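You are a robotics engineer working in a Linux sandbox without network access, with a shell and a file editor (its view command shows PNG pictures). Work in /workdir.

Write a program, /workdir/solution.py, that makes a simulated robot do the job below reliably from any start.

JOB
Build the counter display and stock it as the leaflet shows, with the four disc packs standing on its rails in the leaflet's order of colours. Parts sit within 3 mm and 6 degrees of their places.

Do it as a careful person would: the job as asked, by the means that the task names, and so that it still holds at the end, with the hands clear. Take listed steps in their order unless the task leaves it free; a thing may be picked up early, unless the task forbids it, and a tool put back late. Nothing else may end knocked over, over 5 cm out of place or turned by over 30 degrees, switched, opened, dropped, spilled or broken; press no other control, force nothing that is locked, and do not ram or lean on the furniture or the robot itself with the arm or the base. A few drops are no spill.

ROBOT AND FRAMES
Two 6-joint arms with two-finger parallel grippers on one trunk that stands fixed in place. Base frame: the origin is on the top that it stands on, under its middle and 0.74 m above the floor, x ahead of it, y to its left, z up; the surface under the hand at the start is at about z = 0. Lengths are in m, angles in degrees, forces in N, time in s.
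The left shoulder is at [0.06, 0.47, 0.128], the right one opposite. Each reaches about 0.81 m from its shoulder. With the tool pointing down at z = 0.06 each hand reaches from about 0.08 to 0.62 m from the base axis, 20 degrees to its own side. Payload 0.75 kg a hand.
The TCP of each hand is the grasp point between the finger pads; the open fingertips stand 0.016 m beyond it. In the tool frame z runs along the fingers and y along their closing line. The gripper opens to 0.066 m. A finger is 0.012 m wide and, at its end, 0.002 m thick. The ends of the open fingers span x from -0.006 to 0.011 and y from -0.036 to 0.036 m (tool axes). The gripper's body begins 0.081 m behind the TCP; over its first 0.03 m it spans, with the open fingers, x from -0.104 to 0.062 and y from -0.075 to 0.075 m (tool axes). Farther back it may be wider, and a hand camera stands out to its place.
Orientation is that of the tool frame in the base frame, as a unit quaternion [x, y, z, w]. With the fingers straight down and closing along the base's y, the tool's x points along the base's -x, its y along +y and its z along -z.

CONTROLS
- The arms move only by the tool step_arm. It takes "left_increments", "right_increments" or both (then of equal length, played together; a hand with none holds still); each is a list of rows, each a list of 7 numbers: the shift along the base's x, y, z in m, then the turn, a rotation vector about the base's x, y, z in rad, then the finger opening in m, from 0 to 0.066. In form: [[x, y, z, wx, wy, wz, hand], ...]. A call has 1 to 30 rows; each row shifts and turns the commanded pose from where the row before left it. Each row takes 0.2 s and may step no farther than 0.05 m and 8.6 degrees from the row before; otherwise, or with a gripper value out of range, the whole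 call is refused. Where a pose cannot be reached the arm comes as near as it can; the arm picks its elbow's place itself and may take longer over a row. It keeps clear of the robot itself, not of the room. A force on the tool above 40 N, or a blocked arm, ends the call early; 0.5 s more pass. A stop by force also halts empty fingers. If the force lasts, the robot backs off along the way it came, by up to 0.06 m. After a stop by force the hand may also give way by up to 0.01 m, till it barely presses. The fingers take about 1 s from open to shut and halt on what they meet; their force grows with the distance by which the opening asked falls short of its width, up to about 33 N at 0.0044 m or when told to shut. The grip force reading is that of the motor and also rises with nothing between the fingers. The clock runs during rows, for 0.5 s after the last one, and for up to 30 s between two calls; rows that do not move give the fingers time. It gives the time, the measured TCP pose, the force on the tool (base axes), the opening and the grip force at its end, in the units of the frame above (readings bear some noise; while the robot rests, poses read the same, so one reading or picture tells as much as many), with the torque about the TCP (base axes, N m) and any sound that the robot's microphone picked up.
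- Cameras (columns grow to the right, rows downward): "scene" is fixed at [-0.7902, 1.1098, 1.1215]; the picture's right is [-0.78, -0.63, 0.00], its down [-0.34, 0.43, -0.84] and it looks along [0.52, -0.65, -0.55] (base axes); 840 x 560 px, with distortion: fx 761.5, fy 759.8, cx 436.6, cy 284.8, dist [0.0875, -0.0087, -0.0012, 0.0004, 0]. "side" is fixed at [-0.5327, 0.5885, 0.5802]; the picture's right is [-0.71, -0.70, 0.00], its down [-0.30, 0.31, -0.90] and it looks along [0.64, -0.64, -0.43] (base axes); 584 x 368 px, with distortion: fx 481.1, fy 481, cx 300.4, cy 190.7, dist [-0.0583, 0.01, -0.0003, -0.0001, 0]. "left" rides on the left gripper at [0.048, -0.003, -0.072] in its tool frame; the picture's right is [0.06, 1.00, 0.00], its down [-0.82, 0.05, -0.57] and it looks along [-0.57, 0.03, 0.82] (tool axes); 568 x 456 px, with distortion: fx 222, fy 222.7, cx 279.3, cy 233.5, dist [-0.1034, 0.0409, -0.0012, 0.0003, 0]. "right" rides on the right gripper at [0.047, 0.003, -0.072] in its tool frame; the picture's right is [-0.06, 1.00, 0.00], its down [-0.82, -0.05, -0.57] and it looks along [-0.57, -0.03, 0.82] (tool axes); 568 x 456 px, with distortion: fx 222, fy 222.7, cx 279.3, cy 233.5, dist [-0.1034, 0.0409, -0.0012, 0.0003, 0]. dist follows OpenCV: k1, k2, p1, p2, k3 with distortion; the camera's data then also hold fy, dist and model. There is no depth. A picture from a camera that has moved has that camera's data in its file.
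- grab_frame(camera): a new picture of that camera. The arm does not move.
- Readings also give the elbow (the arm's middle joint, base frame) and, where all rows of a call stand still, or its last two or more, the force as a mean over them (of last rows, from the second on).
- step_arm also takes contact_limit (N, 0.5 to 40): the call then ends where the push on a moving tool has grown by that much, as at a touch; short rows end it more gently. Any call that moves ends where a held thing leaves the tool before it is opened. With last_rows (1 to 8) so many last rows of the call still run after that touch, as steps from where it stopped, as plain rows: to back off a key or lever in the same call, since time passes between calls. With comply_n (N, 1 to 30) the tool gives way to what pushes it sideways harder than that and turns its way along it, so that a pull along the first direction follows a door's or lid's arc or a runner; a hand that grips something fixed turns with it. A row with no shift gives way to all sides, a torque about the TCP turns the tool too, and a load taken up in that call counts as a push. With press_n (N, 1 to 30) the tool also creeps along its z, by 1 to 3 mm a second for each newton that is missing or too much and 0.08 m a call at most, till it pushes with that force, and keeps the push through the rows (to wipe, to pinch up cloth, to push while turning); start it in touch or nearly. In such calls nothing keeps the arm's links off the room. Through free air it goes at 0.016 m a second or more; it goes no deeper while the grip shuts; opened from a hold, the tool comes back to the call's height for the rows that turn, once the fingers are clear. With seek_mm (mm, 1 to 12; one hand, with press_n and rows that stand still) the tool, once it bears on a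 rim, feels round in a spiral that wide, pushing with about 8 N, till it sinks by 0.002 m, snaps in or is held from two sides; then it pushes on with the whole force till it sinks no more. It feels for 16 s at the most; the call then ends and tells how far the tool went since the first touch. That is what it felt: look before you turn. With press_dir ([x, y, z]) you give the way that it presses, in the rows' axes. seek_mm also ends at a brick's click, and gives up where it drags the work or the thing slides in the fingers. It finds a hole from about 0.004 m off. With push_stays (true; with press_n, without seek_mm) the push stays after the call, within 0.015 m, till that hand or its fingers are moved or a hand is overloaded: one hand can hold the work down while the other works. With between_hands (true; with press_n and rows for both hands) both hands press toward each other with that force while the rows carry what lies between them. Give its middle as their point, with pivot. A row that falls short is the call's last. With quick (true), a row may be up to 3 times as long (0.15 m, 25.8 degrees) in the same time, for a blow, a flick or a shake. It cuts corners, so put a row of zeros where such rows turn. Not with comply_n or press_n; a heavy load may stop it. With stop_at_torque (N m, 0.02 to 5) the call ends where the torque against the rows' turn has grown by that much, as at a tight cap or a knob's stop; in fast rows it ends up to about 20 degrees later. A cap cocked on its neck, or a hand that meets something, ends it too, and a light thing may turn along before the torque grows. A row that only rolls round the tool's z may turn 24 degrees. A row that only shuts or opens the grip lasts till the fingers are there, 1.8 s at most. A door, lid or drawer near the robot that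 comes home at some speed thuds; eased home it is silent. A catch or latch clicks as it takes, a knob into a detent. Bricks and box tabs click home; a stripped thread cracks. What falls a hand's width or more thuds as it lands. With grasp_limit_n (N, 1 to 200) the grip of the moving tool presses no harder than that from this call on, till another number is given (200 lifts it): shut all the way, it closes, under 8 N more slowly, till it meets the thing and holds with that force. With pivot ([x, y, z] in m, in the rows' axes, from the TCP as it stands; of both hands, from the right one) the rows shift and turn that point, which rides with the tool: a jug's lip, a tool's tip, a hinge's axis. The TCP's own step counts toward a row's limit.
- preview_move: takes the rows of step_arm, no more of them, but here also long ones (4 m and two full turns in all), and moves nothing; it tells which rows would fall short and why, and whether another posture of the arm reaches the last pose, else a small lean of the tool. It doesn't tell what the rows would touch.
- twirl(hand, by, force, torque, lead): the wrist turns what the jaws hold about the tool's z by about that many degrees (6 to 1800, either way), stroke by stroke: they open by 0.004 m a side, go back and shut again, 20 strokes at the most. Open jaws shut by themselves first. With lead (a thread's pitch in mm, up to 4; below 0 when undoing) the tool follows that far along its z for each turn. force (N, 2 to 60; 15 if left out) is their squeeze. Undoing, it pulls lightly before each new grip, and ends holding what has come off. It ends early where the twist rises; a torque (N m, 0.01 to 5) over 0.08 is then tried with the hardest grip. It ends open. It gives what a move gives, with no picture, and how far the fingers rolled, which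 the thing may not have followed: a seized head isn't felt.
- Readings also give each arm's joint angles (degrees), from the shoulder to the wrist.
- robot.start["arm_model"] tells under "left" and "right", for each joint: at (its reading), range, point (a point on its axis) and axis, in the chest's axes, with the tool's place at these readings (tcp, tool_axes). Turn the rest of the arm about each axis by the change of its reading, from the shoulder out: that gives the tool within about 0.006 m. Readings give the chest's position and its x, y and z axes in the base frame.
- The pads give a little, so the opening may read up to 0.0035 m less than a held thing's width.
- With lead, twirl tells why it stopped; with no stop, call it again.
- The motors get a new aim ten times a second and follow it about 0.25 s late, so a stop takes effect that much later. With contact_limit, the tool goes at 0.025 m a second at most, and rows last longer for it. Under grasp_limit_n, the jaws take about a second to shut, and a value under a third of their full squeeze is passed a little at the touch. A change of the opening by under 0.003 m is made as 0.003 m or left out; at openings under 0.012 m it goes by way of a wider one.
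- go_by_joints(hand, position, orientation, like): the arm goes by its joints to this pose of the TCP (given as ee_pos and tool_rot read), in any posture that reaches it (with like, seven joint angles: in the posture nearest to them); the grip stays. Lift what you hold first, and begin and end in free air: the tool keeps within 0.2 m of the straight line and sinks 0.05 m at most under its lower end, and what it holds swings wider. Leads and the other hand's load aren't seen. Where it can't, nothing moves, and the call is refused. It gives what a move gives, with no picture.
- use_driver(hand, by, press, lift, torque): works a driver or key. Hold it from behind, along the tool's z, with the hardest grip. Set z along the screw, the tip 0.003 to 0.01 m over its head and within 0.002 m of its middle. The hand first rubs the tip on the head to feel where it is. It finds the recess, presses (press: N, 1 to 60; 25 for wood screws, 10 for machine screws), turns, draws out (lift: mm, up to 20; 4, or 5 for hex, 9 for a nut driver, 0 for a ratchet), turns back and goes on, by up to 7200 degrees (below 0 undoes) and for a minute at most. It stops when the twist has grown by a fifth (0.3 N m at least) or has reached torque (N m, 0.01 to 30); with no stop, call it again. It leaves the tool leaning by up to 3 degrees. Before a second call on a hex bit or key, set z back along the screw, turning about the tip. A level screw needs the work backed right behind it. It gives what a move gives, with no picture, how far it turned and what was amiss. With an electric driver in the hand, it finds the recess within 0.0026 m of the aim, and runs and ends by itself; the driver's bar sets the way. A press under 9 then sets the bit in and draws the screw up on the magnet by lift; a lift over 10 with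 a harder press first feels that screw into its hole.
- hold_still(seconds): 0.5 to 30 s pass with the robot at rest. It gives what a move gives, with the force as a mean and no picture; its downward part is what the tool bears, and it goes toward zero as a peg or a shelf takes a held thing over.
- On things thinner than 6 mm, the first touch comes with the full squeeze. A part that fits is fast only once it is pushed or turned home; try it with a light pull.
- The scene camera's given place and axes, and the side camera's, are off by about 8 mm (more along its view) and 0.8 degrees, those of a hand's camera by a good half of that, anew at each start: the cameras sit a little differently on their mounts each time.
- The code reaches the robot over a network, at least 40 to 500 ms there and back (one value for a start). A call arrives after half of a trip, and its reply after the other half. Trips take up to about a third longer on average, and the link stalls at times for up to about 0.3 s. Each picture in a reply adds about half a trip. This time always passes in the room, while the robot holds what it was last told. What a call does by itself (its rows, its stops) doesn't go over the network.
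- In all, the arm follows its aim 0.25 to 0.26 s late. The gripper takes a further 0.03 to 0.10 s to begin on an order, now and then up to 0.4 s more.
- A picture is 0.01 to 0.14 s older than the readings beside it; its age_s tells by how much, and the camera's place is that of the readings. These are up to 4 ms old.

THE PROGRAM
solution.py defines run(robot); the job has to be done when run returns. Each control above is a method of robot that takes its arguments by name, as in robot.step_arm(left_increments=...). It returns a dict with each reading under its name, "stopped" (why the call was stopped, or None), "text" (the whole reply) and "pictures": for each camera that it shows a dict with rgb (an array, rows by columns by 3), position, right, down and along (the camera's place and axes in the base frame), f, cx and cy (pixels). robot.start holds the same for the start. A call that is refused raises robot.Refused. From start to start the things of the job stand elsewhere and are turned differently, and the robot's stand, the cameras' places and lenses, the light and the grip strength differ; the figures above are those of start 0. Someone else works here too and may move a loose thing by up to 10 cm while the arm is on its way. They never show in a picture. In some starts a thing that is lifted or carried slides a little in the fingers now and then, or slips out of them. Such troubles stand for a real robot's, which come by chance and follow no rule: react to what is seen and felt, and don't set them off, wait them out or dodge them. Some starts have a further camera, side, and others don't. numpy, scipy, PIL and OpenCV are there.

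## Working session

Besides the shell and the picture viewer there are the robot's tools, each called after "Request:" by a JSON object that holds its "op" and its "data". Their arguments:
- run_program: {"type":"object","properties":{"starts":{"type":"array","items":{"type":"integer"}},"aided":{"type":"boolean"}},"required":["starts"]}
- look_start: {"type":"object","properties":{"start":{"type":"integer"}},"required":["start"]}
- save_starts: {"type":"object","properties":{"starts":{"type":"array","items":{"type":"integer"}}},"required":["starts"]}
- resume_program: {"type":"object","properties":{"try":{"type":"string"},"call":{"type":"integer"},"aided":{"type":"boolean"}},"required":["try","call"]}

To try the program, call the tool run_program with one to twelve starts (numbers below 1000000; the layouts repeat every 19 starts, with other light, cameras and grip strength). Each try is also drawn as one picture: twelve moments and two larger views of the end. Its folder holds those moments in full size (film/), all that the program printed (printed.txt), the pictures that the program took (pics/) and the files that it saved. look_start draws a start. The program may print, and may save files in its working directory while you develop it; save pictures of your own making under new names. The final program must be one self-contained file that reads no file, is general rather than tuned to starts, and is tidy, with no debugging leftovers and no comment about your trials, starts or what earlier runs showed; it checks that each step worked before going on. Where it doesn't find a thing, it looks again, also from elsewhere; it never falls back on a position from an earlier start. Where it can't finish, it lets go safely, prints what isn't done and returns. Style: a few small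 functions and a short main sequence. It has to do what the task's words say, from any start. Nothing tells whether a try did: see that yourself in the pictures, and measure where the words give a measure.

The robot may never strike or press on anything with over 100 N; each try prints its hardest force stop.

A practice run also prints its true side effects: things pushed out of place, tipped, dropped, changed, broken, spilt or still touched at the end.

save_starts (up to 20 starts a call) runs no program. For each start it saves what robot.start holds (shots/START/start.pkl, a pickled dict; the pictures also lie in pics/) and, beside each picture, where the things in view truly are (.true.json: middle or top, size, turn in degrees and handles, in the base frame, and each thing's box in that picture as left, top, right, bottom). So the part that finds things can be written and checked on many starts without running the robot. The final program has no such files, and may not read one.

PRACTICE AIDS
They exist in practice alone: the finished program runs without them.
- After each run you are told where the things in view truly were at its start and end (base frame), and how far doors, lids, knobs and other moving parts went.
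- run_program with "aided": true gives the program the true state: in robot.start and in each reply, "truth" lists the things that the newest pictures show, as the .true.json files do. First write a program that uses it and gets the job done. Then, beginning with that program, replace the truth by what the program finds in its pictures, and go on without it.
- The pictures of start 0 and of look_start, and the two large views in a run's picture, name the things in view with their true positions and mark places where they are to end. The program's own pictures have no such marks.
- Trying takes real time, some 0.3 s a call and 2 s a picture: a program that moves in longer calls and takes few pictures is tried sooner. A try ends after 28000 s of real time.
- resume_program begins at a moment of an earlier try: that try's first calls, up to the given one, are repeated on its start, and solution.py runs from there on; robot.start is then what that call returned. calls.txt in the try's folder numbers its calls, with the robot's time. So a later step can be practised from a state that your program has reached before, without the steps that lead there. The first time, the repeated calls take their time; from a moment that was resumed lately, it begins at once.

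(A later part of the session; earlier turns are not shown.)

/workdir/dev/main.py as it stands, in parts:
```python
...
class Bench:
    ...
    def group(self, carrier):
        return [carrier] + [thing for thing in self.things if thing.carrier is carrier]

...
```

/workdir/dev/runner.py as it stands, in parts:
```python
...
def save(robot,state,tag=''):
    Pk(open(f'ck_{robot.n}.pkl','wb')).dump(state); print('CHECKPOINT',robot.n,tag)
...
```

```bash
cd /workdir && cut -c1-200 runs/041_start109/debug.txt | head -70; echo ======; grep -n "CHECKPOINT" runs/041_start110/debug.txt; grep -n -A40 "fit 7" runs/041_start110/debug.txt | cut -c1-200; tail -20 runs/041_start110/printed.txt
```

```text
   calibration [0.83 0.88 0.87 0.89 0.9  0.87 0.86 0.88 0.88 0.89 0.88 0.89 0.85 0.85] [0.6 0.5 0.9 0.6 0.7 0.9 0.6 1.1 0.5 0.7 0.6 0.4 0.6 0.5]
   found plan walnut 0.77 0.25 [ 0.557 -0.136  0.059]
   found rack beech 0.68 0.47 [0.381 0.208 0.01 ]
   found sign rest beech 0.75 0.26 [0.23  0.24  0.008]
   found rail rest walnut 0.65 0.69 [ 0.236 -0.217  0.011]
   found pack rest beech 0.69 0.45 [ 0.414 -0.259  0.006]
   found pack pink 0.76 0.59 [ 0.349 -0.474  0.035]
   found pack yellow 0.77 0.69 [ 0.54  -0.303  0.034]
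   found pack green 0.66 0.52 [ 0.56  -0.453  0.033]
   found pack white 0.81 0.77 [ 0.363 -0.236  0.035]
   order ('pink', 'white', 'yellow', 'green') 2.9027777777777777
CHECKPOINT 78 stock
   workability 0.0
   drag 0.41 ('left', 17, array([0.17 , 0.066]), -44)
   pick base 0.88 [-0.1  1.2  0.4  0.1  0.  -0.1]
   pick base 0.88 [-0.1  1.3  0.5  0.2  0.1 -0.1]
      shut [-2.1  0.7 -1.8  0.  -0.1  0. ] 0.0178
  ! 103 stopped in row 5 (left hand): the held thing left the tool; the commanded pose is now the measured one ['stopped in row 5 (left hand): the held thing left the tool; the commanded pose is now t
Looking again, as the left arm was stopped: stopped in row 5 (left hand): the held thing left the tool; the commanded pose is now the measured one.
CHECKPOINT 104 trouble
TROUBLE 104 0 the left arm was stopped: stopped in row 5 (left hand): the held thing left the tool; the commanded pose is now the measured one
   found base walnut 0.78 0.51 [0.216 0.024 0.011]
   workability 0.77
side  0.78 left 0.88 grip 12 left 0.88 grip 12  49 9
   pick rack 0.81 [ 0.6 -0.5  0.5  0.1  0.2 -0.4]
   pick side 0.81 [ 0.6 -0.5  0.5  0.1  0.3 -0.4]
      shut [-1.4  2.6  2.3 -0.3  0.1  0.2] 0.008
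      approach [130, 100, 70]
      display 0.84 [-0.1 -0.1  0.1 -0.   0.   0.1] 0.84 [0.1 0.  0. ]
      display 0.72 [ 0.1 -0.3 -0.1  0.1  0.1 -0.1] 0.72 [-0.1 -0.   0.3] 0.76 [ 0.2 -0.4 -0.7]
      grip 0.79 [-0.2 -0.1 -0.3  0.1  0.3 -0.4]
      down [-3.2  0.9 -0.2  0.5 12.1  0.3]
      drag [-0.5  2.4 -0.8  0.7 12.1  0.7]
      yaw [ 0.1  2.2 -1.3  0.8 11.9  0.6]
      deeper [ 0.1  2.  -1.5  0.6 12.1  0.4]
      display 0.75 [ 0.5 -0.4  0.1 -0.1  0.1 -0.1] 0.79 [ 0.1  0.4 -0.2] 0.76 [-0.2 -0.3 -0.5]
      grip 0.75 [-0.3  0.5  0.9  1.9  0.3  0.1]
      down [-3.3  2.6  0.5  0.6 12.3  0. ]
      drag [ 0.2  3.6 -0.1  1.1 11.9  0.7]
      yaw [ 0.5  3.2 -0.6  1.  11.8  0.1]
      deeper [ 0.4  3.4 -0.6  1.  11.8  0.3]
      display 0.7 [ 1.9 -0.5  0.  -0.   0.   0.1] 0.76 [-0.1  0.7  0.3] 0.71 [-0.1 -0.4 -0.6]
      grip 0.82 [ 0.6 -0.4 -0.4  1.6  0.3 -0.1]
      down [-4.8  1.8 -0.5  0.6 12.5  0.1]
      drag [ 0.   3.4 -0.3  0.7 11.7  0.8]
      yaw [ 0.4  4.2 -0.9  1.  11.7  0.4]
      deeper [ 0.5  4.2 -1.1  0.9 11.7  0.5]
Looking again, as the side did not go in.
CHECKPOINT 178 trouble
TROUBLE 178 0 the side did not go in
   workability 0.77
side  0.88 left 1.00 grip 12 left 0.88 grip 12  1 9
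      approach [130, 100, 70]
      display 0.83 [ 1.4  0.7  0.2 -0.   0.   0.4] 0.83 [0.1 0.  0.1]
      display 0.67 [ 0.  -0.  -0.3 -0.  -0.  -0.3] 0.63 [-0.  -0.2  1.1] 0.74 [-0.4 -0.3 -0.4]
      grip 0.81 [-0.3  1.   0.1  0.9 -0.5 -0. ]
      down [-1.9  0.7 -0.2 -0.1 11.8 -0.1]
      drag [ 0.1  0.7 -1.1  0.1 11.6 -0.6]
      yaw [ 4.9  1.9 -0.8  0.2 10.8  0.1]
      deeper [ 5.2  1.7 -0.9  0.  10.8 -0.1]
      display 0.69 [-0.2  0.3 -0.1 -0.  -0.   0.2] 0.81 [-0.2  0.1  0.6] 0.78 [ 0.2 -0.6 -0.6]
      grip 0.79 [-0.2  0.3  0.7  0.4  0.3  0.4]
      down [-0.8 -0.4 -0.2 -0.1 11.6 -0.2]
      drag [ 0.7 -0.4 -0.6  0.1 11.8 -0.6]
      yaw [ 1.1  0.2 -1.5  0.2 11.5 -0.2]
      deeper [ 1.2  0.2 -1.6  0.2 11.5 -0.2]
      deeper [ 3.5 -0.3  0.5 -0.7 -0.4  0.2]
      display 0.65 [ 0.3 -0.1 -0.   0.1  0.2 -0.2] 0.71 [0.1 0.  0.1] 0.79 [-0.4 -0.6 -0.7]
      grip 0.77 [ 0.1 -0.1  0.8  0.4 -0.6 -0.3]
      down [-0.2 -0.5 -0.1 -0.3 11.5 -0.3]
======
12:CHECKPOINT 80 stock
34:CHECKPOINT 125 fit 0
55:CHECKPOINT 163 fit 1
73:CHECKPOINT 201 fit 2
91:CHECKPOINT 237 fit 3
109:CHECKPOINT 273 fit 4
126:CHECKPOINT 313 fit 5
144:CHECKPOINT 355 fit 6
161:CHECKPOINT 388 fit 7
247:CHECKPOINT 508 trouble
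253:CHECKPOINT 574 trouble
259:CHECKPOINT 640 trouble
265:CHECKPOINT 697 trouble
271:CHECKPOINT 759 trouble
277:CHECKPOINT 817 trouble
161:CHECKPOINT 388 fit 7
162-sign  0.76 left 0.87 grip 8 left 0.87 grip 8  60 32
163-   pick sign rest 0.84 [ 0.2 -0.6  0.9 -0.1  0.2 -0.1]
164-   pick sign 0.84 [ 0.8 -0.6  0.9 -0.1  0.5 -0.1]
165-      shut [-0.8 -0.4 -0.5 -0.1 -0.3 -0.1] 0.0027
166-      approach [130, 100, 70]
167-      display 0.66 [-1.   0.6  0.1  0.  -0.  -0.2] 0.67 [-0.1  0.1  0.3]
168-      display 0.64 [ 0.7  0.1 -0.2 -0.1  0.  -0.4] 0.60 [-0.8 -0.2  1.1] 0.84 [ 0.3  0.3 -0.4]
169-      grip 0.85 [-1.9  0.   0.2 -0.  -0.4 -0. ]
170-      feel [0. 0.] [-0.5 -0.4 36.2 -0.2  0.   0. ]
171-      push [0. 0.] [ 5.9 -0.1 28.7 -0.2 -1.6  0. ]
172-      feel [0. 0.] [ 0.   0.1 27.4 -0.2 -0.  -0.2]
173-      push [0. 0.] [ 5.2 -1.3 20.5 -0.5 -1.4 -0.2]
174-      feel [0. 0.] [ 0.5 -0.5 19.1 -0.2  0.1 -0.2]
175-      push [0. 0.] [ 3.2 -0.8 14.8 -0.4 -0.8 -0.1]
176-      feel [0. 0.] [-2.  -0.5 14.7 -0.4  0.6 -0.1]
177-      push [0. 0.] [ 1.4 -0.6 14.8 -0.6 -0.1 -0.2]
178-      feel [0.4 0.2] [ 0.7  0.2 14.9 -0.5  0.2 -0.2]
179-      push [0.4 0.2] [ 4.6  0.3 10.7 -0.6 -1.1 -0.1]
180-      feel [0.4 0.2] [-0.1  0.1 10.4 -0.6  0.4 -0.3]
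181-      push [0.4 0.2] [ 1.5 -0.1  9.  -0.7 -0.  -0.3]
182-      feel [ 0.8 -1. ] [ 0.  -0.2  8.7 -0.1  0.4 -0.2]
183-      push [ 0.8 -1. ] [ 1.6 -0.7  8.5 -0.6 -0.1 -0.2]
184-      feel [0.2 1.7] [ 0.   0.5  8.7 -0.4  0.7 -0.1]
185-      push [0.2 1.7] [ 1.1  0.4  8.3 -1.  -0.2  0.1]
186-      feel [ 0.4 -1.9] [ 0.4  0.2  8.7 -0.2  0.1 -0.3]
187-      push [ 0.4 -1.9] [ 0.7 -0.4  8.2 -0.6 -0.2 -0.3]
188-      feel [ 0.3 -2.1] [-1.9 -1.1  7.8  0.1  0.6 -0.1]
189-      push [ 0.3 -2.1] [ 0.4 -0.9  7.7 -0.5 -0.2 -0.2]
190-      feel [-0.1  2.2] [ 0.8  0.7  8.8 -0.5  0.5  0.1]
191-      push [-0.1  2.2] [ 1.7  0.1  8.1 -1.   0.1  0.1]
192-      feel [ 0.8 -2.1] [ 0.4 -0.2  8.4 -0.3  0.3 -0.5]
193-      push [ 0.8 -2.1] [ 1.3 -0.6  7.9 -0.3 -0.1 -0.1]
194-      feel [-0.6  2.4] [-0.2  0.6  8.1 -0.2  0.4 -0.1]
195-      push [-0.6  2.4] [ 1.2  0.4  7.7 -0.8 -0.3 -0.1]
196-      feel [ 0.6 -2.4] [-2.6 -1.   7.7  0.   0.6 -0.4]
197-      push [ 0.6 -2.4] [ 0.8 -0.8  7.8 -0.5  0.  -0.4]
198-      feel [ 0.9 -2.3] [ 1.2 -0.1  8.  -0.   0.4 -0.5]
199-      push [ 0.9 -2.3] [ 2.1 -0.6  7.7 -0.5 -0.1 -0.4]
200-      feel [-0.5  2.6] [ 0.2  0.5  8.2 -0.3  0.4 -0.4]
201-      push [-0.5  2.6] [ 1.2 -0.2  7.6 -0.9 -0.1 -0.1]
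TROUBLE 508 8 the base is not where it was
TROUBLE 574 8 not found: base
TROUBLE 640 8 not found: base
TROUBLE 697 8 not found: base
TROUBLE 759 8 not found: base
TROUBLE 817 8 not found: base
```

View /workdir/runs/041_start110/film.png

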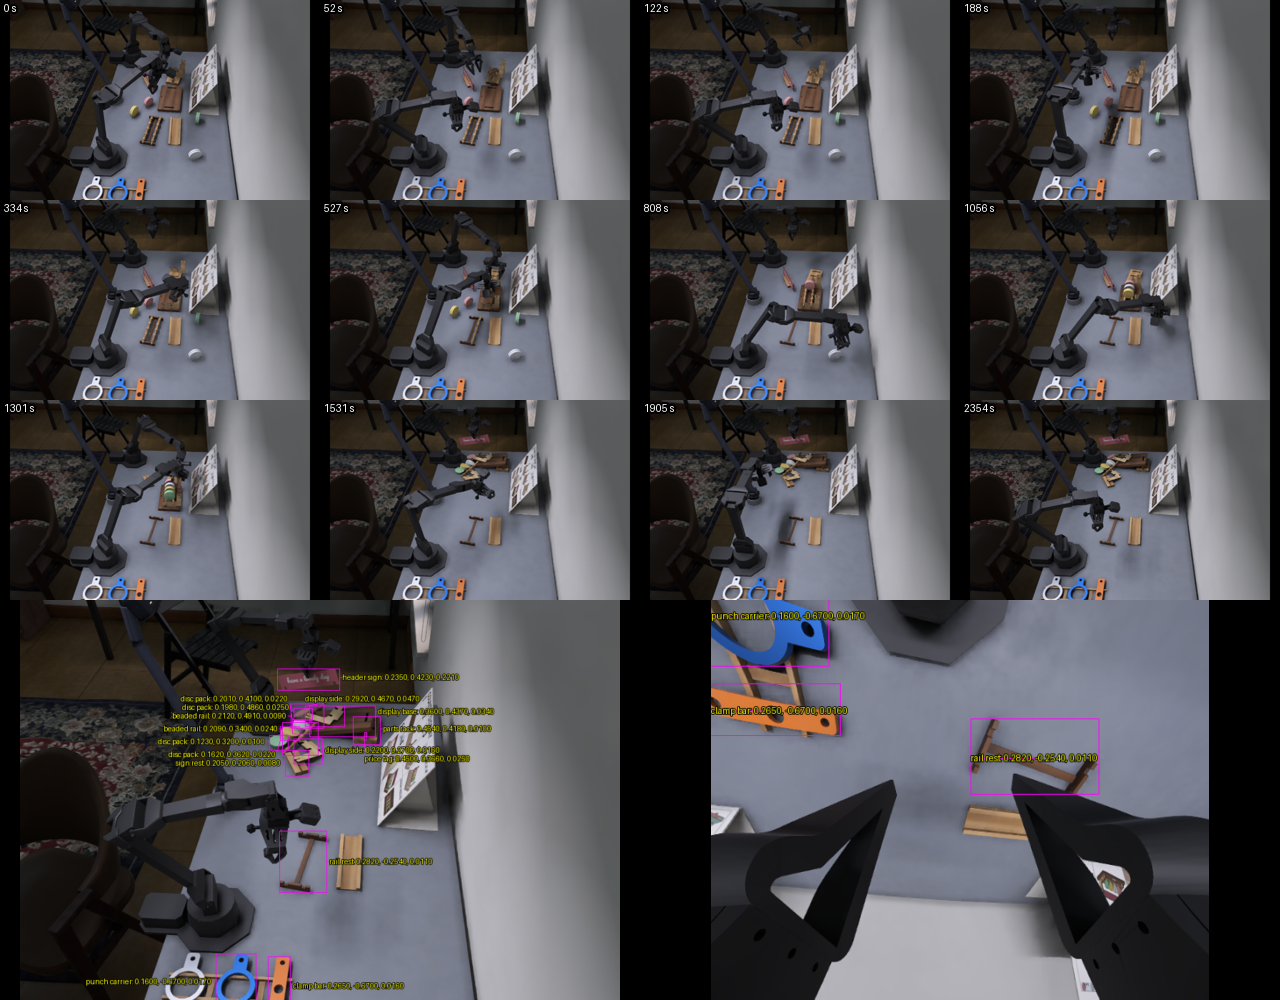

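```bash
cd /workdir && sed -n 200,250p runs/041_start110/debug.txt | cut -c1-200; grep -n "^sign" -A24 runs/041_start108/debug.txt | cut -c1-150; ls runs/041_start110/my | tail -12; tail -5 runs/041_start110/debug.txt;  ls runs/041_start110/
```

```text
      feel [-0.5  2.6] [ 0.2  0.5  8.2 -0.3  0.4 -0.4]
      push [-0.5  2.6] [ 1.2 -0.2  7.6 -0.9 -0.1 -0.1]
      display 0.61 [-1.5  0.3  0.3  0.1 -0.   0.3] 0.62 [ 0.  -0.3  0.2] 0.77 [ 0.6  0.6 -1.4]
      grip 0.84 [ 2.8 -0.1  0.6  0.2 -4.   0.2]
   set sign [ 2.3  0.1  7.9 -0.1 -4.1 -0.2] 15.6
      display 0.44 [-0.1  0.4  0.3  0.  -0.   1.2] 0.31 [ 1.3  0.2 -0.7] 0.72 [-0.9  0.   0.8]
      grip 0.81 [-1.   0.2 -1.1 -0.4  0.5  0.2]
      feel [0. 0.] [-0.1 -0.7 35.3 -0.2  0.3 -0.2]
      feel [0. 0.] [-1.  -0.6 34.  -0.2  0.4  0. ]
      push [0. 0.] [ 5.1 -1.2 27.1 -0.5 -1.5  0.1]
      feel [0. 0.] [ 2.  -0.3 23.7 -0.2 -0.1 -0.1]
      feel [0. 0.] [-0.5 -1.  23.7 -0.5  0.5  0.1]
      push [0. 0.] [ 3.  -2.2 23.1 -0.8 -0.4  0.1]
      feel [0.2 0.7] [ 0.6  0.1 23.8 -0.4  0.3  0. ]
      push [0.2 0.7] [ 4.6 -1.4 23.  -1.  -0.6  0.3]
      feel [-0.5  1.2] [-3.4 -0.  25.4 -0.4  1.   0.1]
      push [-0.5  1.2] [ 3.  -0.4 23.  -0.7 -0.6  0.2]
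      feel [-0.1  1.4] [ 0.   2.1 24.  -0.7  0.4 -0.5]
      push [-0.1  1.4] [ 5.2  1.3 17.8 -0.9 -1.3 -0.4]
      feel [-0.1  1.4] [-0.5  2.1 16.9 -0.7  0.  -0.5]
      push [-0.1  1.4] [ 5.8  1.4 10.9 -0.6 -1.5 -0.2]
      feel [-0.1  1.4] [ 0.7  1.3  7.9 -0.5  0.2 -0.2]
      feel [-0.1  1.4] [ 0.7  1.5  5.2 -0.4  0.2 -0.2]
      feel [-0.1  1.4] [ 0.8  1.4  3.2 -0.3  0.1  0.1]
      push [-0.1  1.4] [ 4.8  1.3 -2.3 -0.8 -1.5 -0.3]
      display 0.43 [-0.7  0.3  0.2 -0.   0.1 -0. ] 0.33 [ 2.1 -0.   0. ] 0.75 [0.1 0.2 0.9]
      grip 0.83 [-0.9  0.3  2.1  0.5  1.2 -0.6]
   set sign [ 3.7  2.8  0.7  0.   0.7 -1.5] 6.6
      display 0.51 [-0.7 -0.2 -0.1  0.   0.   0.1] 0.36 [-0.6 -0.3 -0.4] 0.71 [0.5 0.1 0.1]
      grip 0.82 [ 0.9 -0.2 -0.3 -0.3  0.2  0.2]
      feel [0. 0.] [-1.7 -0.4 35.1 -0.2  0.3  0.1]
      feel [0. 0.] [-2.1 -0.1 34.6 -0.3  0.4 -0.3]
      push [0. 0.] [ 6.2 -1.9 27.1 -0.4 -1.4  0.2]
      feel [0. 0.] [ 1.1 -0.6 24.4 -0.2  0.2 -0.1]
      feel [0. 0.] [ 0.1 -0.8 24.3 -0.4  0.6 -0.1]
      push [0. 0.] [ 3.6 -1.5 24.  -0.7 -0.2  0.2]
      feel [0.  0.8] [-0.6 -0.7 24.3 -0.4  0.6  0.1]
      push [0.  0.8] [ 2.9 -1.3 23.7 -0.6 -0.3  0.4]
      feel [0.2 1.2] [ 1.   1.3 23.  -0.7  0.3 -0.4]
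      push [0.2 1.2] [ 7.4  1.1 18.4 -0.7 -1.6 -0.3]
      feel [0.2 1.2] [ 1.5  1.7 14.7 -0.5 -0.1 -0.4]
      feel [0.2 1.2] [ 0.8  1.4 12.5 -0.5  0.2  0. ]
      push [0.2 1.2] [ 7.2  0.4  7.  -0.8 -1.7 -0.2]
      feel [0.2 1.2] [ 1.4  1.5  6.2 -0.5 -0.1 -0.4]
      push [0.2 1.2] [ 5.5  1.5  0.7 -0.7 -1.5 -0.5]
      display 0.44 [ 0.3 -0.3 -0.   0.   0.  -0.1] 0.34 [1.  0.1 0.1] 0.62 [-0.3 -0.3 -0.7]
Looking again, as the base is not where it was.
CHECKPOINT 508 trouble
TROUBLE 508 8 the base is not where it was
   found base walnut 0.1 0.3 [0.374 0.039 0.011]
   found base walnut 0.11 0.3 [0.374 0.039 0.011]
166:sign  0.76 right 0.87 grip 8 right 0.87 grip 8  84 34
167-   pick sign rest 0.92 [ 0.6  0.1  0.5 -0.3  0.1  0.1]
168-   pick sign 0.92 [ 1.  -0.   0.5 -0.4  0.2  0.1]
169-      shut [ 0.   1.  -0.9  0.   0.1  0.4] 0.0029
170-      approach [130, 100, 70]
171-      display 0.74 [ 0.3 -0.   0.1 -0.1 -0.  -0.2] 0.75 [0.3 0.  0.9]
172-      display 0.72 [-0.8  0.4 -0.1 -0.2 -0.1 -0. ] 0.80 [-0.  -0.2  0.1] 0.69 [0.3 0.2 0.5]
173-      grip 0.82 [-0.9  0.2 -0.3  0.1 -0.2  0.2]
174-      feel [0. 0.] [ 0.   1.5 32.3  0.4  0.2 -0.1]
175-      feel [0. 0.] [-0.2  2.3 28.8  0.5  0.4 -0.2]
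176-      feel [0. 0.] [-0.3  0.4 22.6  0.4  0.1 -0.3]
177-      feel [0. 0.] [ 0.  -0.2 17.4  0.4 -0.2 -0.1]
178-      feel [0. 0.] [-1.1 -0.3 15.1  0.4  0.5  0.3]
179-      push [0. 0.] [ 4.7 -0.1  7.2  0.5 -1.4  0.2]
180-      feel [0. 0.] [ 0.8  0.5  3.7  0.5  0.  -0.1]
181-      feel [0. 0.] [-0.9  0.5  0.2  0.4  0.4 -0.2]
182-      display 0.67 [ 0.2  0.8  0.1 -0.1 -0.1  0.3] 0.72 [-0.3 -0.3 -0.5] 0.70 [0.4 0.1 0.6]
183-      grip 0.8 [-0.3  0.2  0.2 -0.4  0.   0.3]
184-   set sign [-0.3  0.2  0.4 -0.1 -0.1  0.1] 0.7
185-      display 0.65 [-0.1 -0.8 -0.7 -0.   0.1 -0.3] 0.73 [-0.3 -0.   0.6] 0.64 [ 0.6 -0.1  0.6]
186-   inspected sign 0.9 [-0.7  0.1  0.5  0.1  0.3  0.2] 1.1
187-CHECKPOINT 446 fit 8
188-tag   0.59 left 0.96 grip 3 left 0.62 grip 3  10 16
189-   pick rack 0.87 [-1.2  0.4  0.2 -0.1 -0.   0.2]
190-   pick tag 0.86 [-1.3  0.5  0.2 -0.1 -0.   0.2]
194_base.jpg
195_base.jpg
196_base.jpg
197_base.jpg
198_base.jpg
199_base.jpg
200_base.jpg
201_base.jpg
202_base.jpg
203_base.jpg
204_base.jpg
205_base.jpg
    while len(ims)%cols: ims.append(ims[0]*0)
          ~~~~~~~~^~~~~

ZeroDivisionError: integer modulo by zero

calls.txt
ck_125.pkl
ck_163.pkl
ck_201.pkl
ck_237.pkl
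ck_273.pkl
ck_313.pkl
ck_355.pkl
ck_388.pkl
ck_508.pkl
ck_574.pkl
ck_640.pkl
ck_697.pkl
ck_759.pkl
ck_80.pkl
ck_817.pkl
debug.txt
film
film.png
log.jsonl
my
pics
printed.txt
solution.py
start.pkl
```

```bash
cd /workdir && cat > dev/t39.py <<'EOF'
import glob,re,collections,numpy as np,sys
st=collections.defaultdict(lambda: collections.Counter()); lat=collections.defaultdict(list)
for f in sorted(glob.glob('/workdir/runs/0*/debug.txt')):
    if not sys.argv[1]<=f.split('/')[-2][:3]<=sys.argv[2]: continue
    part=None; prev=None; n=0
    for l in open(f):
        m=re.match(r'(side|rail|pack|sign|tag) +\d',l)
        if m: part=m.group(1); st[part]['fits']+=1
        v=re.findall(r'\[([^\]]*)\]',l)
        if l.strip().startswith('feel'): prev=np.array(v[1].split(),float); st[part]['feel']+=1
        if l.strip().startswith('push'):
            p=np.array(v[1].split(),float); free=prev[2]-p[2]>2; st[part]['push free' if free else 'push blocked']+=1; lat[part,free].append(np.hypot(*(p-prev)[:2]))
        if l.strip().startswith('down'): st[part]['tucks']+=1
        if l.startswith('   set '):
            st[part]['sets']+=1
            if float(l.split()[-1])>4: st[part]['bad']+=1; print(f.split('/')[-2],l.strip())
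for k,v in st.items(): print(k,dict(v))
for k,v in lat.items(): print(k,len(v),np.percentile(v,[50,90,100]).round(1))
EOF
python3 dev/t39.py 031 041; ls runs/041_start110/my | grep -n sign
```

```text
033_start83 set sign [ 0.   0.2  9.  -0.  -4.4  0.6] 17.4
033_start83 set sign [ 1.9 -1.3  4.3 -0.2 -0.  -0.1] 4.5
039_start98 set sign [ 6.9 -0.2  2.5  0.3 -9.5 -0.9] 19.9
039_start98 set sign [ 3.4 -1.1  0.6 -0.6 -9.8 -0.2] 18.6
039_start99 set pack [-6.2 -0.4  4.4 -0.7 -0.9  0.3] 8.0
039_start99 set pack [-7.5 -0.6  4.3 -1.3 -0.1  0.1] 8.7
039_start99 set pack [ 6.1  0.5  3.6  0.3 -1.9 -1.7] 7.7
040_start102 set side [-1.2 -1.9 -4.  -0.5  0.3  0. ] 4.7
040_start102 set side [ 0.1 -6.2 -2.6 -1.5  0.4  0.4] 6.7
040_start102 set side [ 0.5 -6.9 -5.5 -1.9  0.7 -0.4] 8.7
040_start102 set side [ 0.3 -5.5 -4.2 -1.6  0.5 -0.3] 6.8
041_start110 set sign [ 2.3  0.1  7.9 -0.1 -4.1 -0.2] 15.6
041_start110 set sign [ 3.7  2.8  0.7  0.   0.7 -1.5] 6.6
side {'fits': 129, 'tucks': 146, 'sets': 102, 'bad': 4}
rail {'fits': 103, 'feel': 506, 'sets': 94, 'push free': 20, 'push blocked': 1}
pack {'fits': 218, 'feel': 697, 'sets': 181, 'push free': 17, 'push blocked': 97, 'bad': 3}
sign {'fits': 49, 'feel': 580, 'sets': 48, 'push free': 27, 'push blocked': 37, 'bad': 6}
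tag {'fits': 68, 'tucks': 51}
('rail', np.True_) 20 [2.6 3.5 4.4]
('pack', np.True_) 17 [2.7 5.5 5.9]
('pack', np.False_) 97 [0.3 0.7 2.3]
('sign', np.True_) 27 [5.3 6.4 8.5]
('sign', np.False_) 37 [1.7 3.7 4.3]
('rail', np.False_) 1 [0.9 0.9 0.9]
115:115_sign rest.jpg
116:116_sign.jpg
123:123_sign.jpg
127:127_sign.jpg
131:131_sign.jpg
135:135_sign.jpg
139:139_sign.jpg
```

```bash
cd /workdir && for r in 033_start83 039_start98; do grep -n "^sign" -A75 runs/$r/debug.txt | cut -c1-130 | awk '/CHECKPOINT/{exit} {print}' | grep -v "pick" | sed 's/  */ /g'; done; python3 - <<'EOF'
from PIL import Image
import glob
fs=[f'/workdir/runs/041_start110/my/{n}' for n in ('123_sign.jpg','127_sign.jpg','128_base.jpg')]
import os
print([f for f in sorted(os.listdir('/workdir/runs/041_start110/my')) if '119'<f[:3]<'133'])
EOF
```

```text
147:sign 0.89 left 0.94 grip 2 left 0.94 grip 2 52 54
150- shut [-0.2 -0.2 1.3 -0.2 0.3 0.1] 0.0029
151- display 0.7 [-0.6 0.3 0.2 -0.2 -0.1 -0.4] 0.71 [-0.1 -0.2 0.3] 0.71 [0.3 0.3 0.7]
152- grip 1 0.82 [-0.9 0.3 -9.4 0.4 0.8 -0.2]
153- feel [0. 0.] [ 0.4 0.9 31.2 0.2 -0.2 0.7]
154- feel [0. 0.] [-1.8 -0.2 25.9 -0. 0.3 0.3]
155- feel [0. 0.] [-0.7 0.7 20.1 0.1 0.1 0.4]
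156- feel [0. 0.] [ 2. 1. 17.2 0.2 -0.5 0.5]
157- feel [0. 0.] [ 2.4 0.7 14.9 0.2 -0.5 0.5]
158- push [0. 0.] [-0. 0.6 13.6 0.4 0.1 0.7]
159- feel [0. 0.] [ 0.6 0.4 12.2 0.2 -0.1 0.4]
160- push [0. 0.] [-2.4 0.8 10.2 0.4 0.1 0.6]
161- feel [0. 0.] [-0.5 0.6 9.7 0.3 -0.5 0.5]
162- push [0. 0.] [-2.7 0.6 9.6 0.3 0.1 0.5]
163- feel [ 0.3 -0.8] [ 0.6 0.6 9.9 0.3 -0.4 0.6]
164- push [ 0.3 -0.8] [-1.1 0.5 9.8 0.6 -0.1 0.8]
165- feel [-0.1 -1.3] [-0.9 -0.1 9.5 0.5 -0.2 0.3]
166- push [-0.1 -1.3] [-2. -0.1 9.3 0.5 -0.1 0.5]
167- feel [ 0.5 -1.5] [-1.2 -0.6 9.3 0.5 -0. 0.4]
168- push [ 0.5 -1.5] [-2.5 -0.5 9.3 0.5 0.2 0.7]
169- feel [ 1.1 -1.4] [ 0.3 -0.4 9.8 0.5 -0.1 0.3]
170- push [ 1.1 -1.4] [-0.8 -0.8 9.6 0.4 -0. 0.7]
171- feel [0.3 2.2] [ 1.2 0. 9.3 0. -0.3 0.4]
172- push [0.3 2.2] [ 0. 0.5 9.4 0.2 -0.1 0.6]
173- feel [-0.1 2.3] [ 0.5 0.5 9.4 -0. -0.2 0.3]
174- push [-0.1 2.3] [-0.4 0.7 9.2 0.1 -0.2 0.7]
175- feel [ 0.1 -2.4] [-0.5 0. 9.2 0.4 -0.2 0.6]
176- push [ 0.1 -2.4] [-1.2 -0.2 9.1 0.4 -0. 0.7]
177- feel [ 0.2 -2.4] [-0.3 -0.4 9.4 0.5 -0.1 0.7]
178- push [ 0.2 -2.4] [-0.9 -0.6 9.2 0.5 -0.1 0.7]
179- feel [-0.2 2.6] [ 0.6 -0.1 9.7 0.1 0.1 0.3]
180- push [-0.2 2.6] [ 0.3 0.5 9.5 0.1 -0.2 0.4]
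181- display 0.6 [ 1.1 -0.4 0.1 0.1 0. -0.5] 0.73 [-0.6 0.8 0.6] 0.67 [-0.2 -0.6 0. ]
182- grip 1 0.83 [ 2.2 -0.5 -0.3 -0. -4.5 -0.3]
183- set sign [ 0. 0.2 9. -0. -4.4 0.6] 17.4
184- display 0.63 [-0.3 -0.7 -0.7 0. 0. 0.5] 0.68 [-0.9 1.2 0.8] 0.79 [ 0.6 -0.6 0.1]
185- grip 1 0.85 [ 5.7 -0.4 3.6 0.2 -0.6 0.3]
186- feel [0. 0.] [ 0.6 -1.3 32.5 -0.2 0.1 -0.4]
187- feel [0. 0.] [ 0.2 -0.5 28.7 0. 0.1 -0.2]
188- feel [0. 0.] [-0.4 -0.7 23.3 -0.1 0.4 -0. ]
189- feel [0. 0.] [ 0.3 -0.5 16.1 -0.1 0.2 -0.2]
190- feel [0. 0.] [ 0.2 -0.6 8.7 -0.2 0.1 -0.1]
191- feel [0. 0.] [-0. -0.6 5.1 -0.2 0.1 -0.1]
192- feel [0. 0.] [ 0.4 -0.4 3.1 -0.1 -0.1 -0.2]
193- push [0. 0.] [-0.2 -0.6 1.3 -0.1 0.1 0.1]
194- display 0.6 [-1.1 0.3 -0.1 0.1 -0.1 0.1] 0.64 [0.1 1.1 0.3] 0.76 [ 0.9 -0.6 0.3]
195- grip 1 0.81 [ 0.8 -0.6 3. -0.2 -0.2 -0.2]
196- set sign [ 1.9 -1.3 4.3 -0.2 -0. -0.1] 4.5
197- display 0.76 [ 0.7 0.6 -0.3 -0.1 0. -0.2] 0.71 [-1.1 0.3 1.2] 0.84 [ 0.3 -0.3 0.1]
198- grip 1 0.86 [-1.3 1.2 -3.4 0.3 -0.1 0. ]
199- feel [0. 0.] [ 0.2 -0.5 31.8 -0.2 0.2 0.3]
200- feel [0. 0.] [ 0.3 -0.4 27. -0.2 0.2 0.3]
201- feel [0. 0.] [ 0.1 0. 21.4 -0.2 0.1 0.4]
202- feel [0. 0.] [-0.6 -0.8 17.2 -0.2 0. -0. ]
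203- feel [0. 0.] [-0.3 -0.6 14.3 -0. 0. -0.1]
204- feel [0. 0.] [-1.8 -1. 6.4 -0.3 0.7 -0.2]
205- feel [0. 0.] [ 0.6 -0.3 2.8 -0.2 0.2 -0.1]
206- feel [0. 0.] [ 0.6 -0.3 1.8 -0.1 0.2 -0.2]
207- display 0.65 [-0.8 -0. -0.1 -0.1 0. 0.2] 0.68 [-0.2 0.5 1.1] 0.78 [ 0.6 -0.8 0.5]
208- grip 1 0.82 [-0.9 -0.4 0.2 -0.6 -0.1 0.1]
209- set sign [ 0.3 -1.1 1.9 -0.6 0.2 -0.2] 2.2
210- display 0.66 [ 0. -0.7 0.5 0.1 -0. -0. ] 0.66 [-0.3 0.2 0.7] 0.77 [ 0.3 -0.5 0.3]
211- inspected sign 0.9 [-0.2 -0. 0. 0.2 -0. -0.1] 0.4
174:sign 0.89 left 0.94 grip 2 left 0.94 grip 2 54 58
177- shut [-0.4 -1.9 1.4 0.5 0.1 0.7] 0.0029
178- display 0.68 [ 0.1 1.5 -0.7 -0. 0.1 -0.2] 0.71 [-0.9 0.4 0.3] 0.76 [ 0.6 -0.5 0.3]
179- grip 8 0.65 [-0.6 -0.5 0.7 0.1 0.6 0.2]
180- feel [0. 0.] [ 1.4 1. 35.7 0.1 -0.2 0.2]
181- push [0. 0.] [-0.4 1.7 33.3 0.4 0.2 0.4]
182- feel [0. 0.] [ 1.6 1.4 30.4 0.5 -0.6 0.1]
183- feel [0. 0.] [ 1.5 1.2 29. 0.4 -0.7 0.1]
184- push [0. 0.] [-2.2 0.9 27.4 0.2 0.1 0.3]
185- feel [0. 0.] [ 0.9 1.2 25.5 0.5 -0.8 0. ]
186- push [0. 0.] [-2.9 0.9 23.9 0.6 0.2 0.4]
187- feel [0. 0.] [-0.5 -1.7 19.7 0. -0.2 -0.3]
188- feel [0. 0.] [-1. -1.4 13.6 -0. 0.2 0. ]
189- feel [0. 0.] [ 0.1 -1.2 7.9 -0.1 -0.1 -0.2]
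190- feel [0. 0.] [ 0.9 -0.9 5.8 -0. -0.3 -0.2]
191- push [0. 0.] [-1.9 -0.1 2.1 0.1 0.2 0.2]
192- display 0.64 [-1. -0.1 -0.1 -0. 0.1 0.2] 0.71 [-0.4 0.1 0.3] 0.62 [ 0.5 -0.1 0.4]
193- grip 1 0.77 [ 6.9 0.1 0.9 0.1 -9.4 -0.4]
194- set sign [ 6.9 -0.2 2.5 0.3 -9.5 -0.9] 19.9
195- display 0.59 [ 0.4 -0.7 -0.5 0.1 0. 0.4] 0.70 [-0.9 2.1 3. ] 0.77 [ 0.6 -0.9 1.1]
196- grip 8 0.61 [-0.3 0.2 -2.1 0.5 -0.4 0.4]
197- feel [0. 0.] [ 1. 1. 34.7 0.3 -0.5 -0.2]
198- feel [0. 0.] [ 1.6 1. 34.3 0.6 -0.8 0. ]
199- push [0. 0.] [-0.3 -0. 29.5 0.1 0. 0.2]
200- feel [0. 0.] [ 1. 0.1 25.1 0.2 -0.2 -0.1]
201- feel [0. 0.] [ 1.2 0. 24.1 0.4 -0.7 -0. ]
202- push [0. 0.] [-1.7 -1.5 20.3 0. 0.1 0. ]
203- feel [0. 0.] [-0.7 -1.3 16. 0. -0.2 0. ]
204- feel [0. 0.] [ 0. -0.4 11.7 0.1 -0.3 -0.4]
205- feel [0. 0.] [ 0. -0.8 8.7 0. -0.4 -0.3]
206- feel [0. 0.] [-0.2 -0. 3.4 0.2 -0.2 0.1]
207- feel [0. 0.] [ 0.8 0. 0.4 0.3 -0.5 -0.1]
208- display 0.62 [ 1.3 0.8 0.6 -0. 0.1 -0.2] 0.60 [-1.8 0. 0.9] 0.72 [ 0.3 -0.4 1. ]
209- grip 1 0.7 [ 5. 0.1 0.9 -0.6 -9.9 -0.2]
210- set sign [ 3.4 -1.1 0.6 -0.6 -9.8 -0.2] 18.6
211- display 0.68 [-0.5 -0.4 0.1 -0. -0.1 -0.6] 0.72 [-1.2 0.2 0.7] 0.70 [0.3 0.1 0.3]
212- grip 8 0.68 [21.3 1.2 -1.2 0.8 0.4 0.3]
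213- feel [0. 0.] [ 0.3 1.8 32.8 -0.1 0. 0.2]
214- feel [0. 0.] [ 0.9 0.1 26.5 -0.2 -0.1 -0.1]
215- feel [0. 0.] [ 0.9 -0.3 19.9 -0.2 -0.1 -0. ]
216- feel [0. 0.] [ 0.6 -0.3 13.9 -0.1 -0.1 -0. ]
217- feel [0. 0.] [ 0.2 -0.4 6.8 -0.2 0.1 0. ]
218- feel [0. 0.] [ 0.1 -0.7 0.4 -0.2 0.1 0.1]
219- display 0.63 [-0.5 -0.4 0.1 -0. 0.1 0. ] 0.69 [-0.2 0.1 0.7] 0.73 [ 0.9 0.3 -0.2]
220- grip 1 0.81 [-0.5 0.1 0.6 -0.4 0.2 -0.1]
221- set sign [ 0.5 -0.1 0.5 -0.5 -0. 0.1] 0.9
222- display 0.64 [ 0.2 0.2 0.3 0. -0.2 -0.1] 0.78 [-0.2 0.2 -0.4] 0.70 [ 0.5 -0.3 0.1]
223- inspected sign 0.84 [ 0.3 -0.2 0.2 0.1 -0. 0. ] 0.5
['120_base.jpg', '121_base.jpg', '122_base.jpg', '123_sign.jpg', '124_base.jpg', '125_base.jpg', '126_base.jpg', '127_sign.jpg', '128_base.jpg', '129_base.jpg', '130_base.jpg', '131_sign.jpg', '132_base.jpg']
```

```bash
cd /workdir && python3 - <<'EOF'
from PIL import Image
import numpy as np
ims=[np.array(Image.open(f'runs/041_start110/my/{n}')) for n in ('120_base.jpg','130_base.jpg')]
Image.fromarray(np.vstack(ims)).save('v/a.png')
EOF
```

```text
(no output)
```

View /workdir/v/a.png

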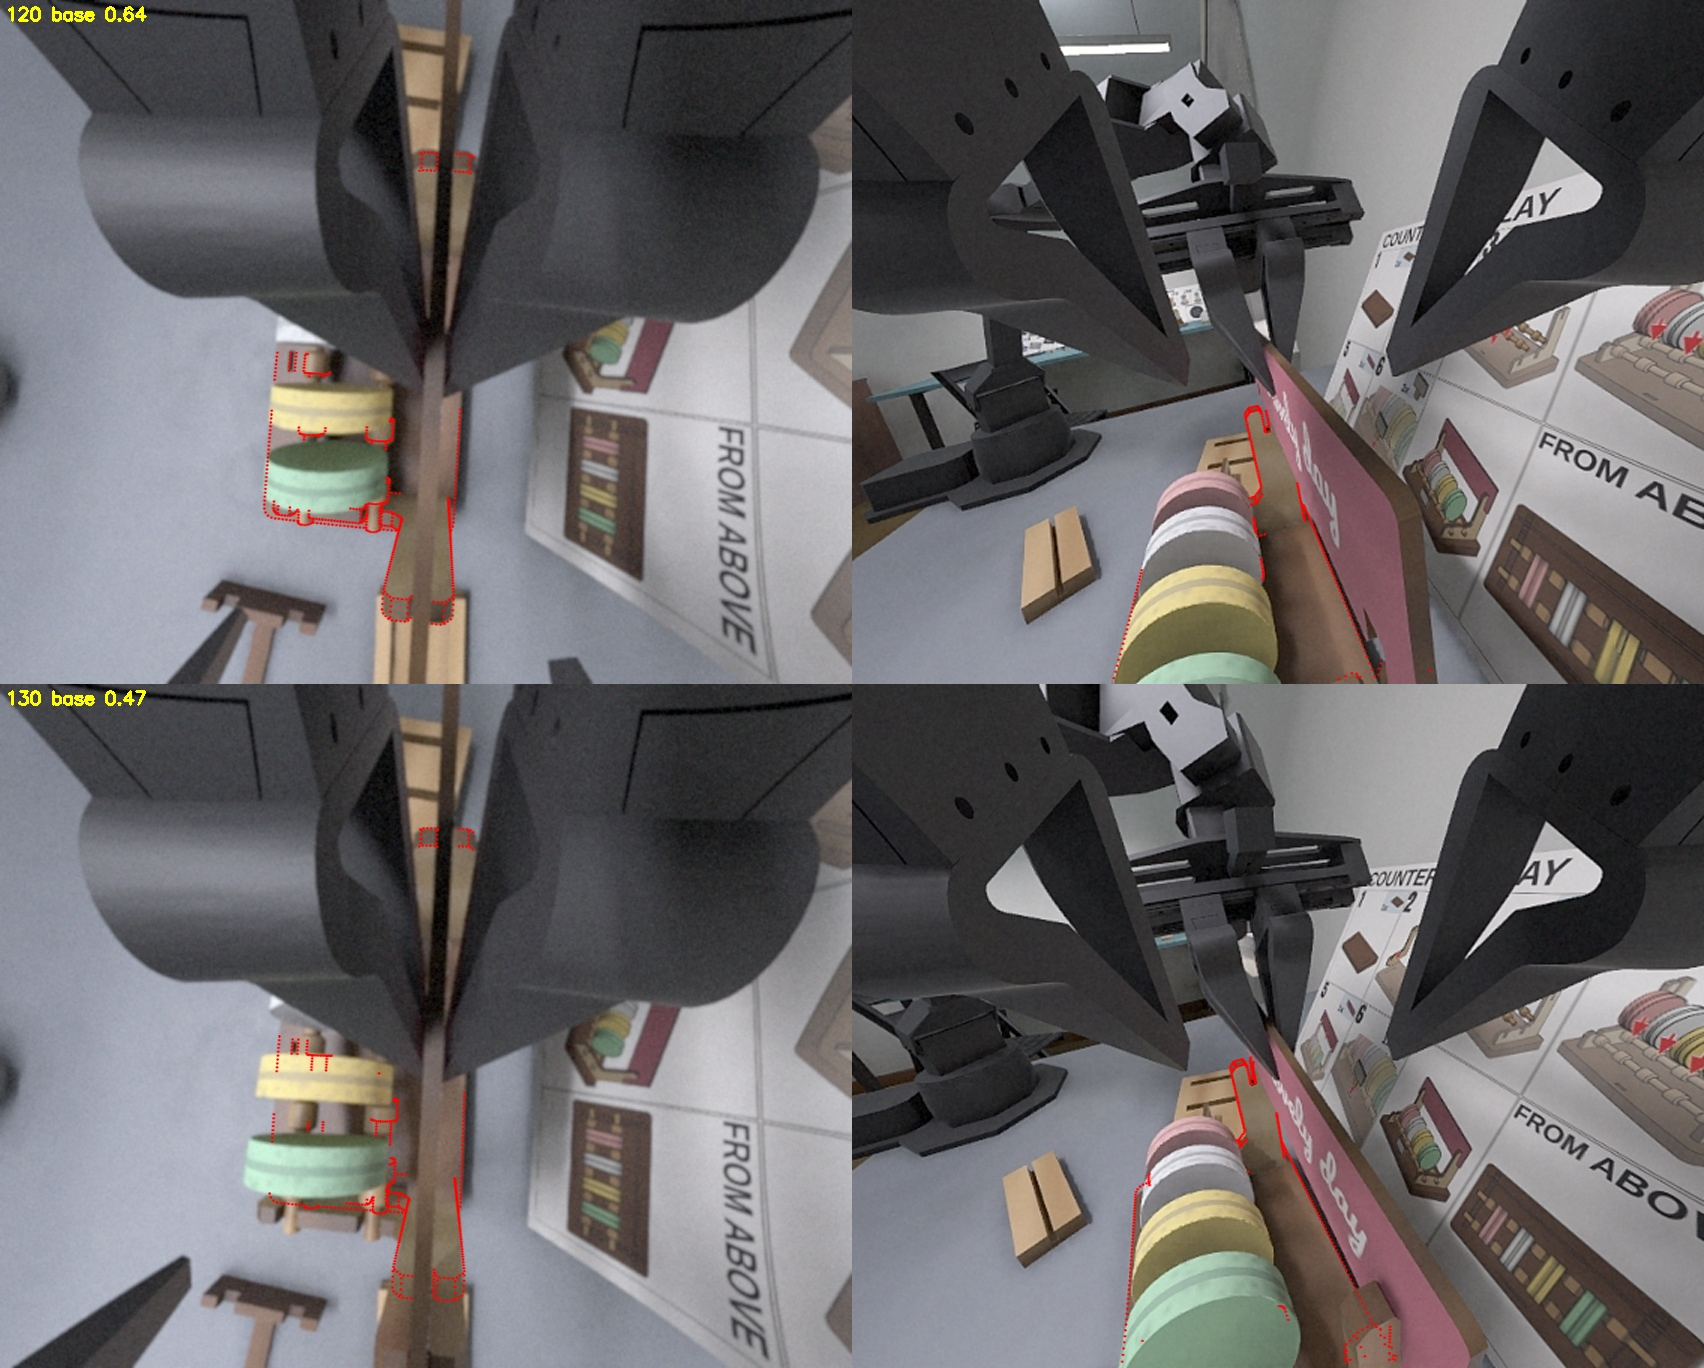

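```bash
cd /workdir && cat > dev/t40.py <<'EOF'
import glob,re,collections,numpy as np,sys
H=collections.defaultdict(collections.Counter)
for f in sorted(glob.glob('/workdir/runs/0*/debug.txt')):
    if not sys.argv[1]<=f.split('/')[-2][:3]<=sys.argv[2]: continue
    part=None; seq=[]; n=0
    for l in open(f):
        m=re.match(r'(side|rail|pack|sign|tag) +\d',l)
        if m: part=m.group(1); seq=[]; n=0
        v=re.findall(r'\[([^\]]*)\]',l)
        if l.strip().startswith('feel'): prev=np.array(v[1].split(),float); seq.append(f'{prev[2]:.0f}')
        if l.strip().startswith('push'):
            p=np.array(v[1].split(),float); b=prev[2]-p[2]<2; n+=b; seq.append(f'{"B" if b else "P"}{p[2]:.0f}({p[0]:.0f})')
        if l.startswith('   set ') and part!='side':
            ok=float(l.split()[-1])<4; H[part,ok][int(n)]+=1
            if n>=(1 if part=='sign' else 3): print(f.split('/')[-2],part,ok,' '.join(seq))
            seq=[]; n=0
for k,v in H.items(): print(k,sorted(v.items()))
EOF
python3 dev/t40.py 025 041 | cut -c1-230
```

```text
033_start72 pack True 8 6 B6(0) 7 B5(2) 5 B5(1) 6 B5(-1) 6 B5(2) 6 B5(-2) 7 B5(3) 6 B5(-2) 6 B5(3) 6 B5(-2)
033_start83 sign False 31 26 20 17 15 B14(-0) 12 P10(-2) 10 B10(-3) 10 B10(-1) 10 B9(-2) 9 B9(-2) 10 B10(-1) 9 B9(0) 9 B9(-0) 9 B9(-1) 9 B9(-1) 10 B10(0)
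033_start83 sign False 32 29 23 16 9 5 3 B1(-0)
038_start93 sign True 34 31 27 22 22 B21(1) 17 14 9 4 2
038_start96 sign True 31 25 20 20 P12(5) 11 B9(4) 9 B8(2) 8 P3(4) 1
039_start98 sign False 36 P33(-0) 30 29 B27(-2) 26 B24(-3) 20 14 8 6 P2(-2)
039_start99 pack False 12 P6(-1) 4 B4(-1) 4 B4(1) 4 B4(1) 4 B4(0) 4 B4(-1) 4 B4(-1) 5 B5(1) 4 B4(-1) 4 B4(1) 4 B4(1)
039_start99 pack False 9 5 4 B4(-1) 4 B4(1) 4 B4(0) 4 B4(-0) 4 B4(-1) 5 B4(1) 4 B4(-1) 5 B4(1) 4 B4(-1)
039_start99 pack False 6 4 B4(10) 4 B4(5) 4 B4(4) 3 B3(-1) 3 B3(-0) 4 B3(-1) 3 B3(-2) 4 B3(-1) 3 B3(-1) 3 B3(0)
041_start110 sign False 36 P29(6) 27 P20(5) 19 P15(3) 15 B15(1) 15 P11(5) 10 B9(2) 9 B8(2) 9 B8(1) 9 B8(1) 8 B8(0) 9 B8(2) 8 B8(1) 8 B8(1) 8 B8(1) 8 B8(2) 8 B8(1)
041_start110 sign False 35 34 P27(5) 24 24 B23(3) 24 B23(5) 25 P23(3) 24 P18(5) 17 P11(6) 8 5 3 P-2(5)
041_start99 sign True 36 P27(6) 24 20 19 P14(5) 12 B10(4) 10 B10(4) 8 7 B6(1) 4 1
('rail', True) [(0, 116), (1, 1)]
('pack', True) [(0, 213), (10, 1)]
('sign', True) [(0, 46), (1, 1), (2, 1), (3, 1)]
('sign', False) [(0, 1), (1, 1), (2, 2), (11, 1), (12, 1)]
('pack', False) [(9, 1), (10, 2)]
```

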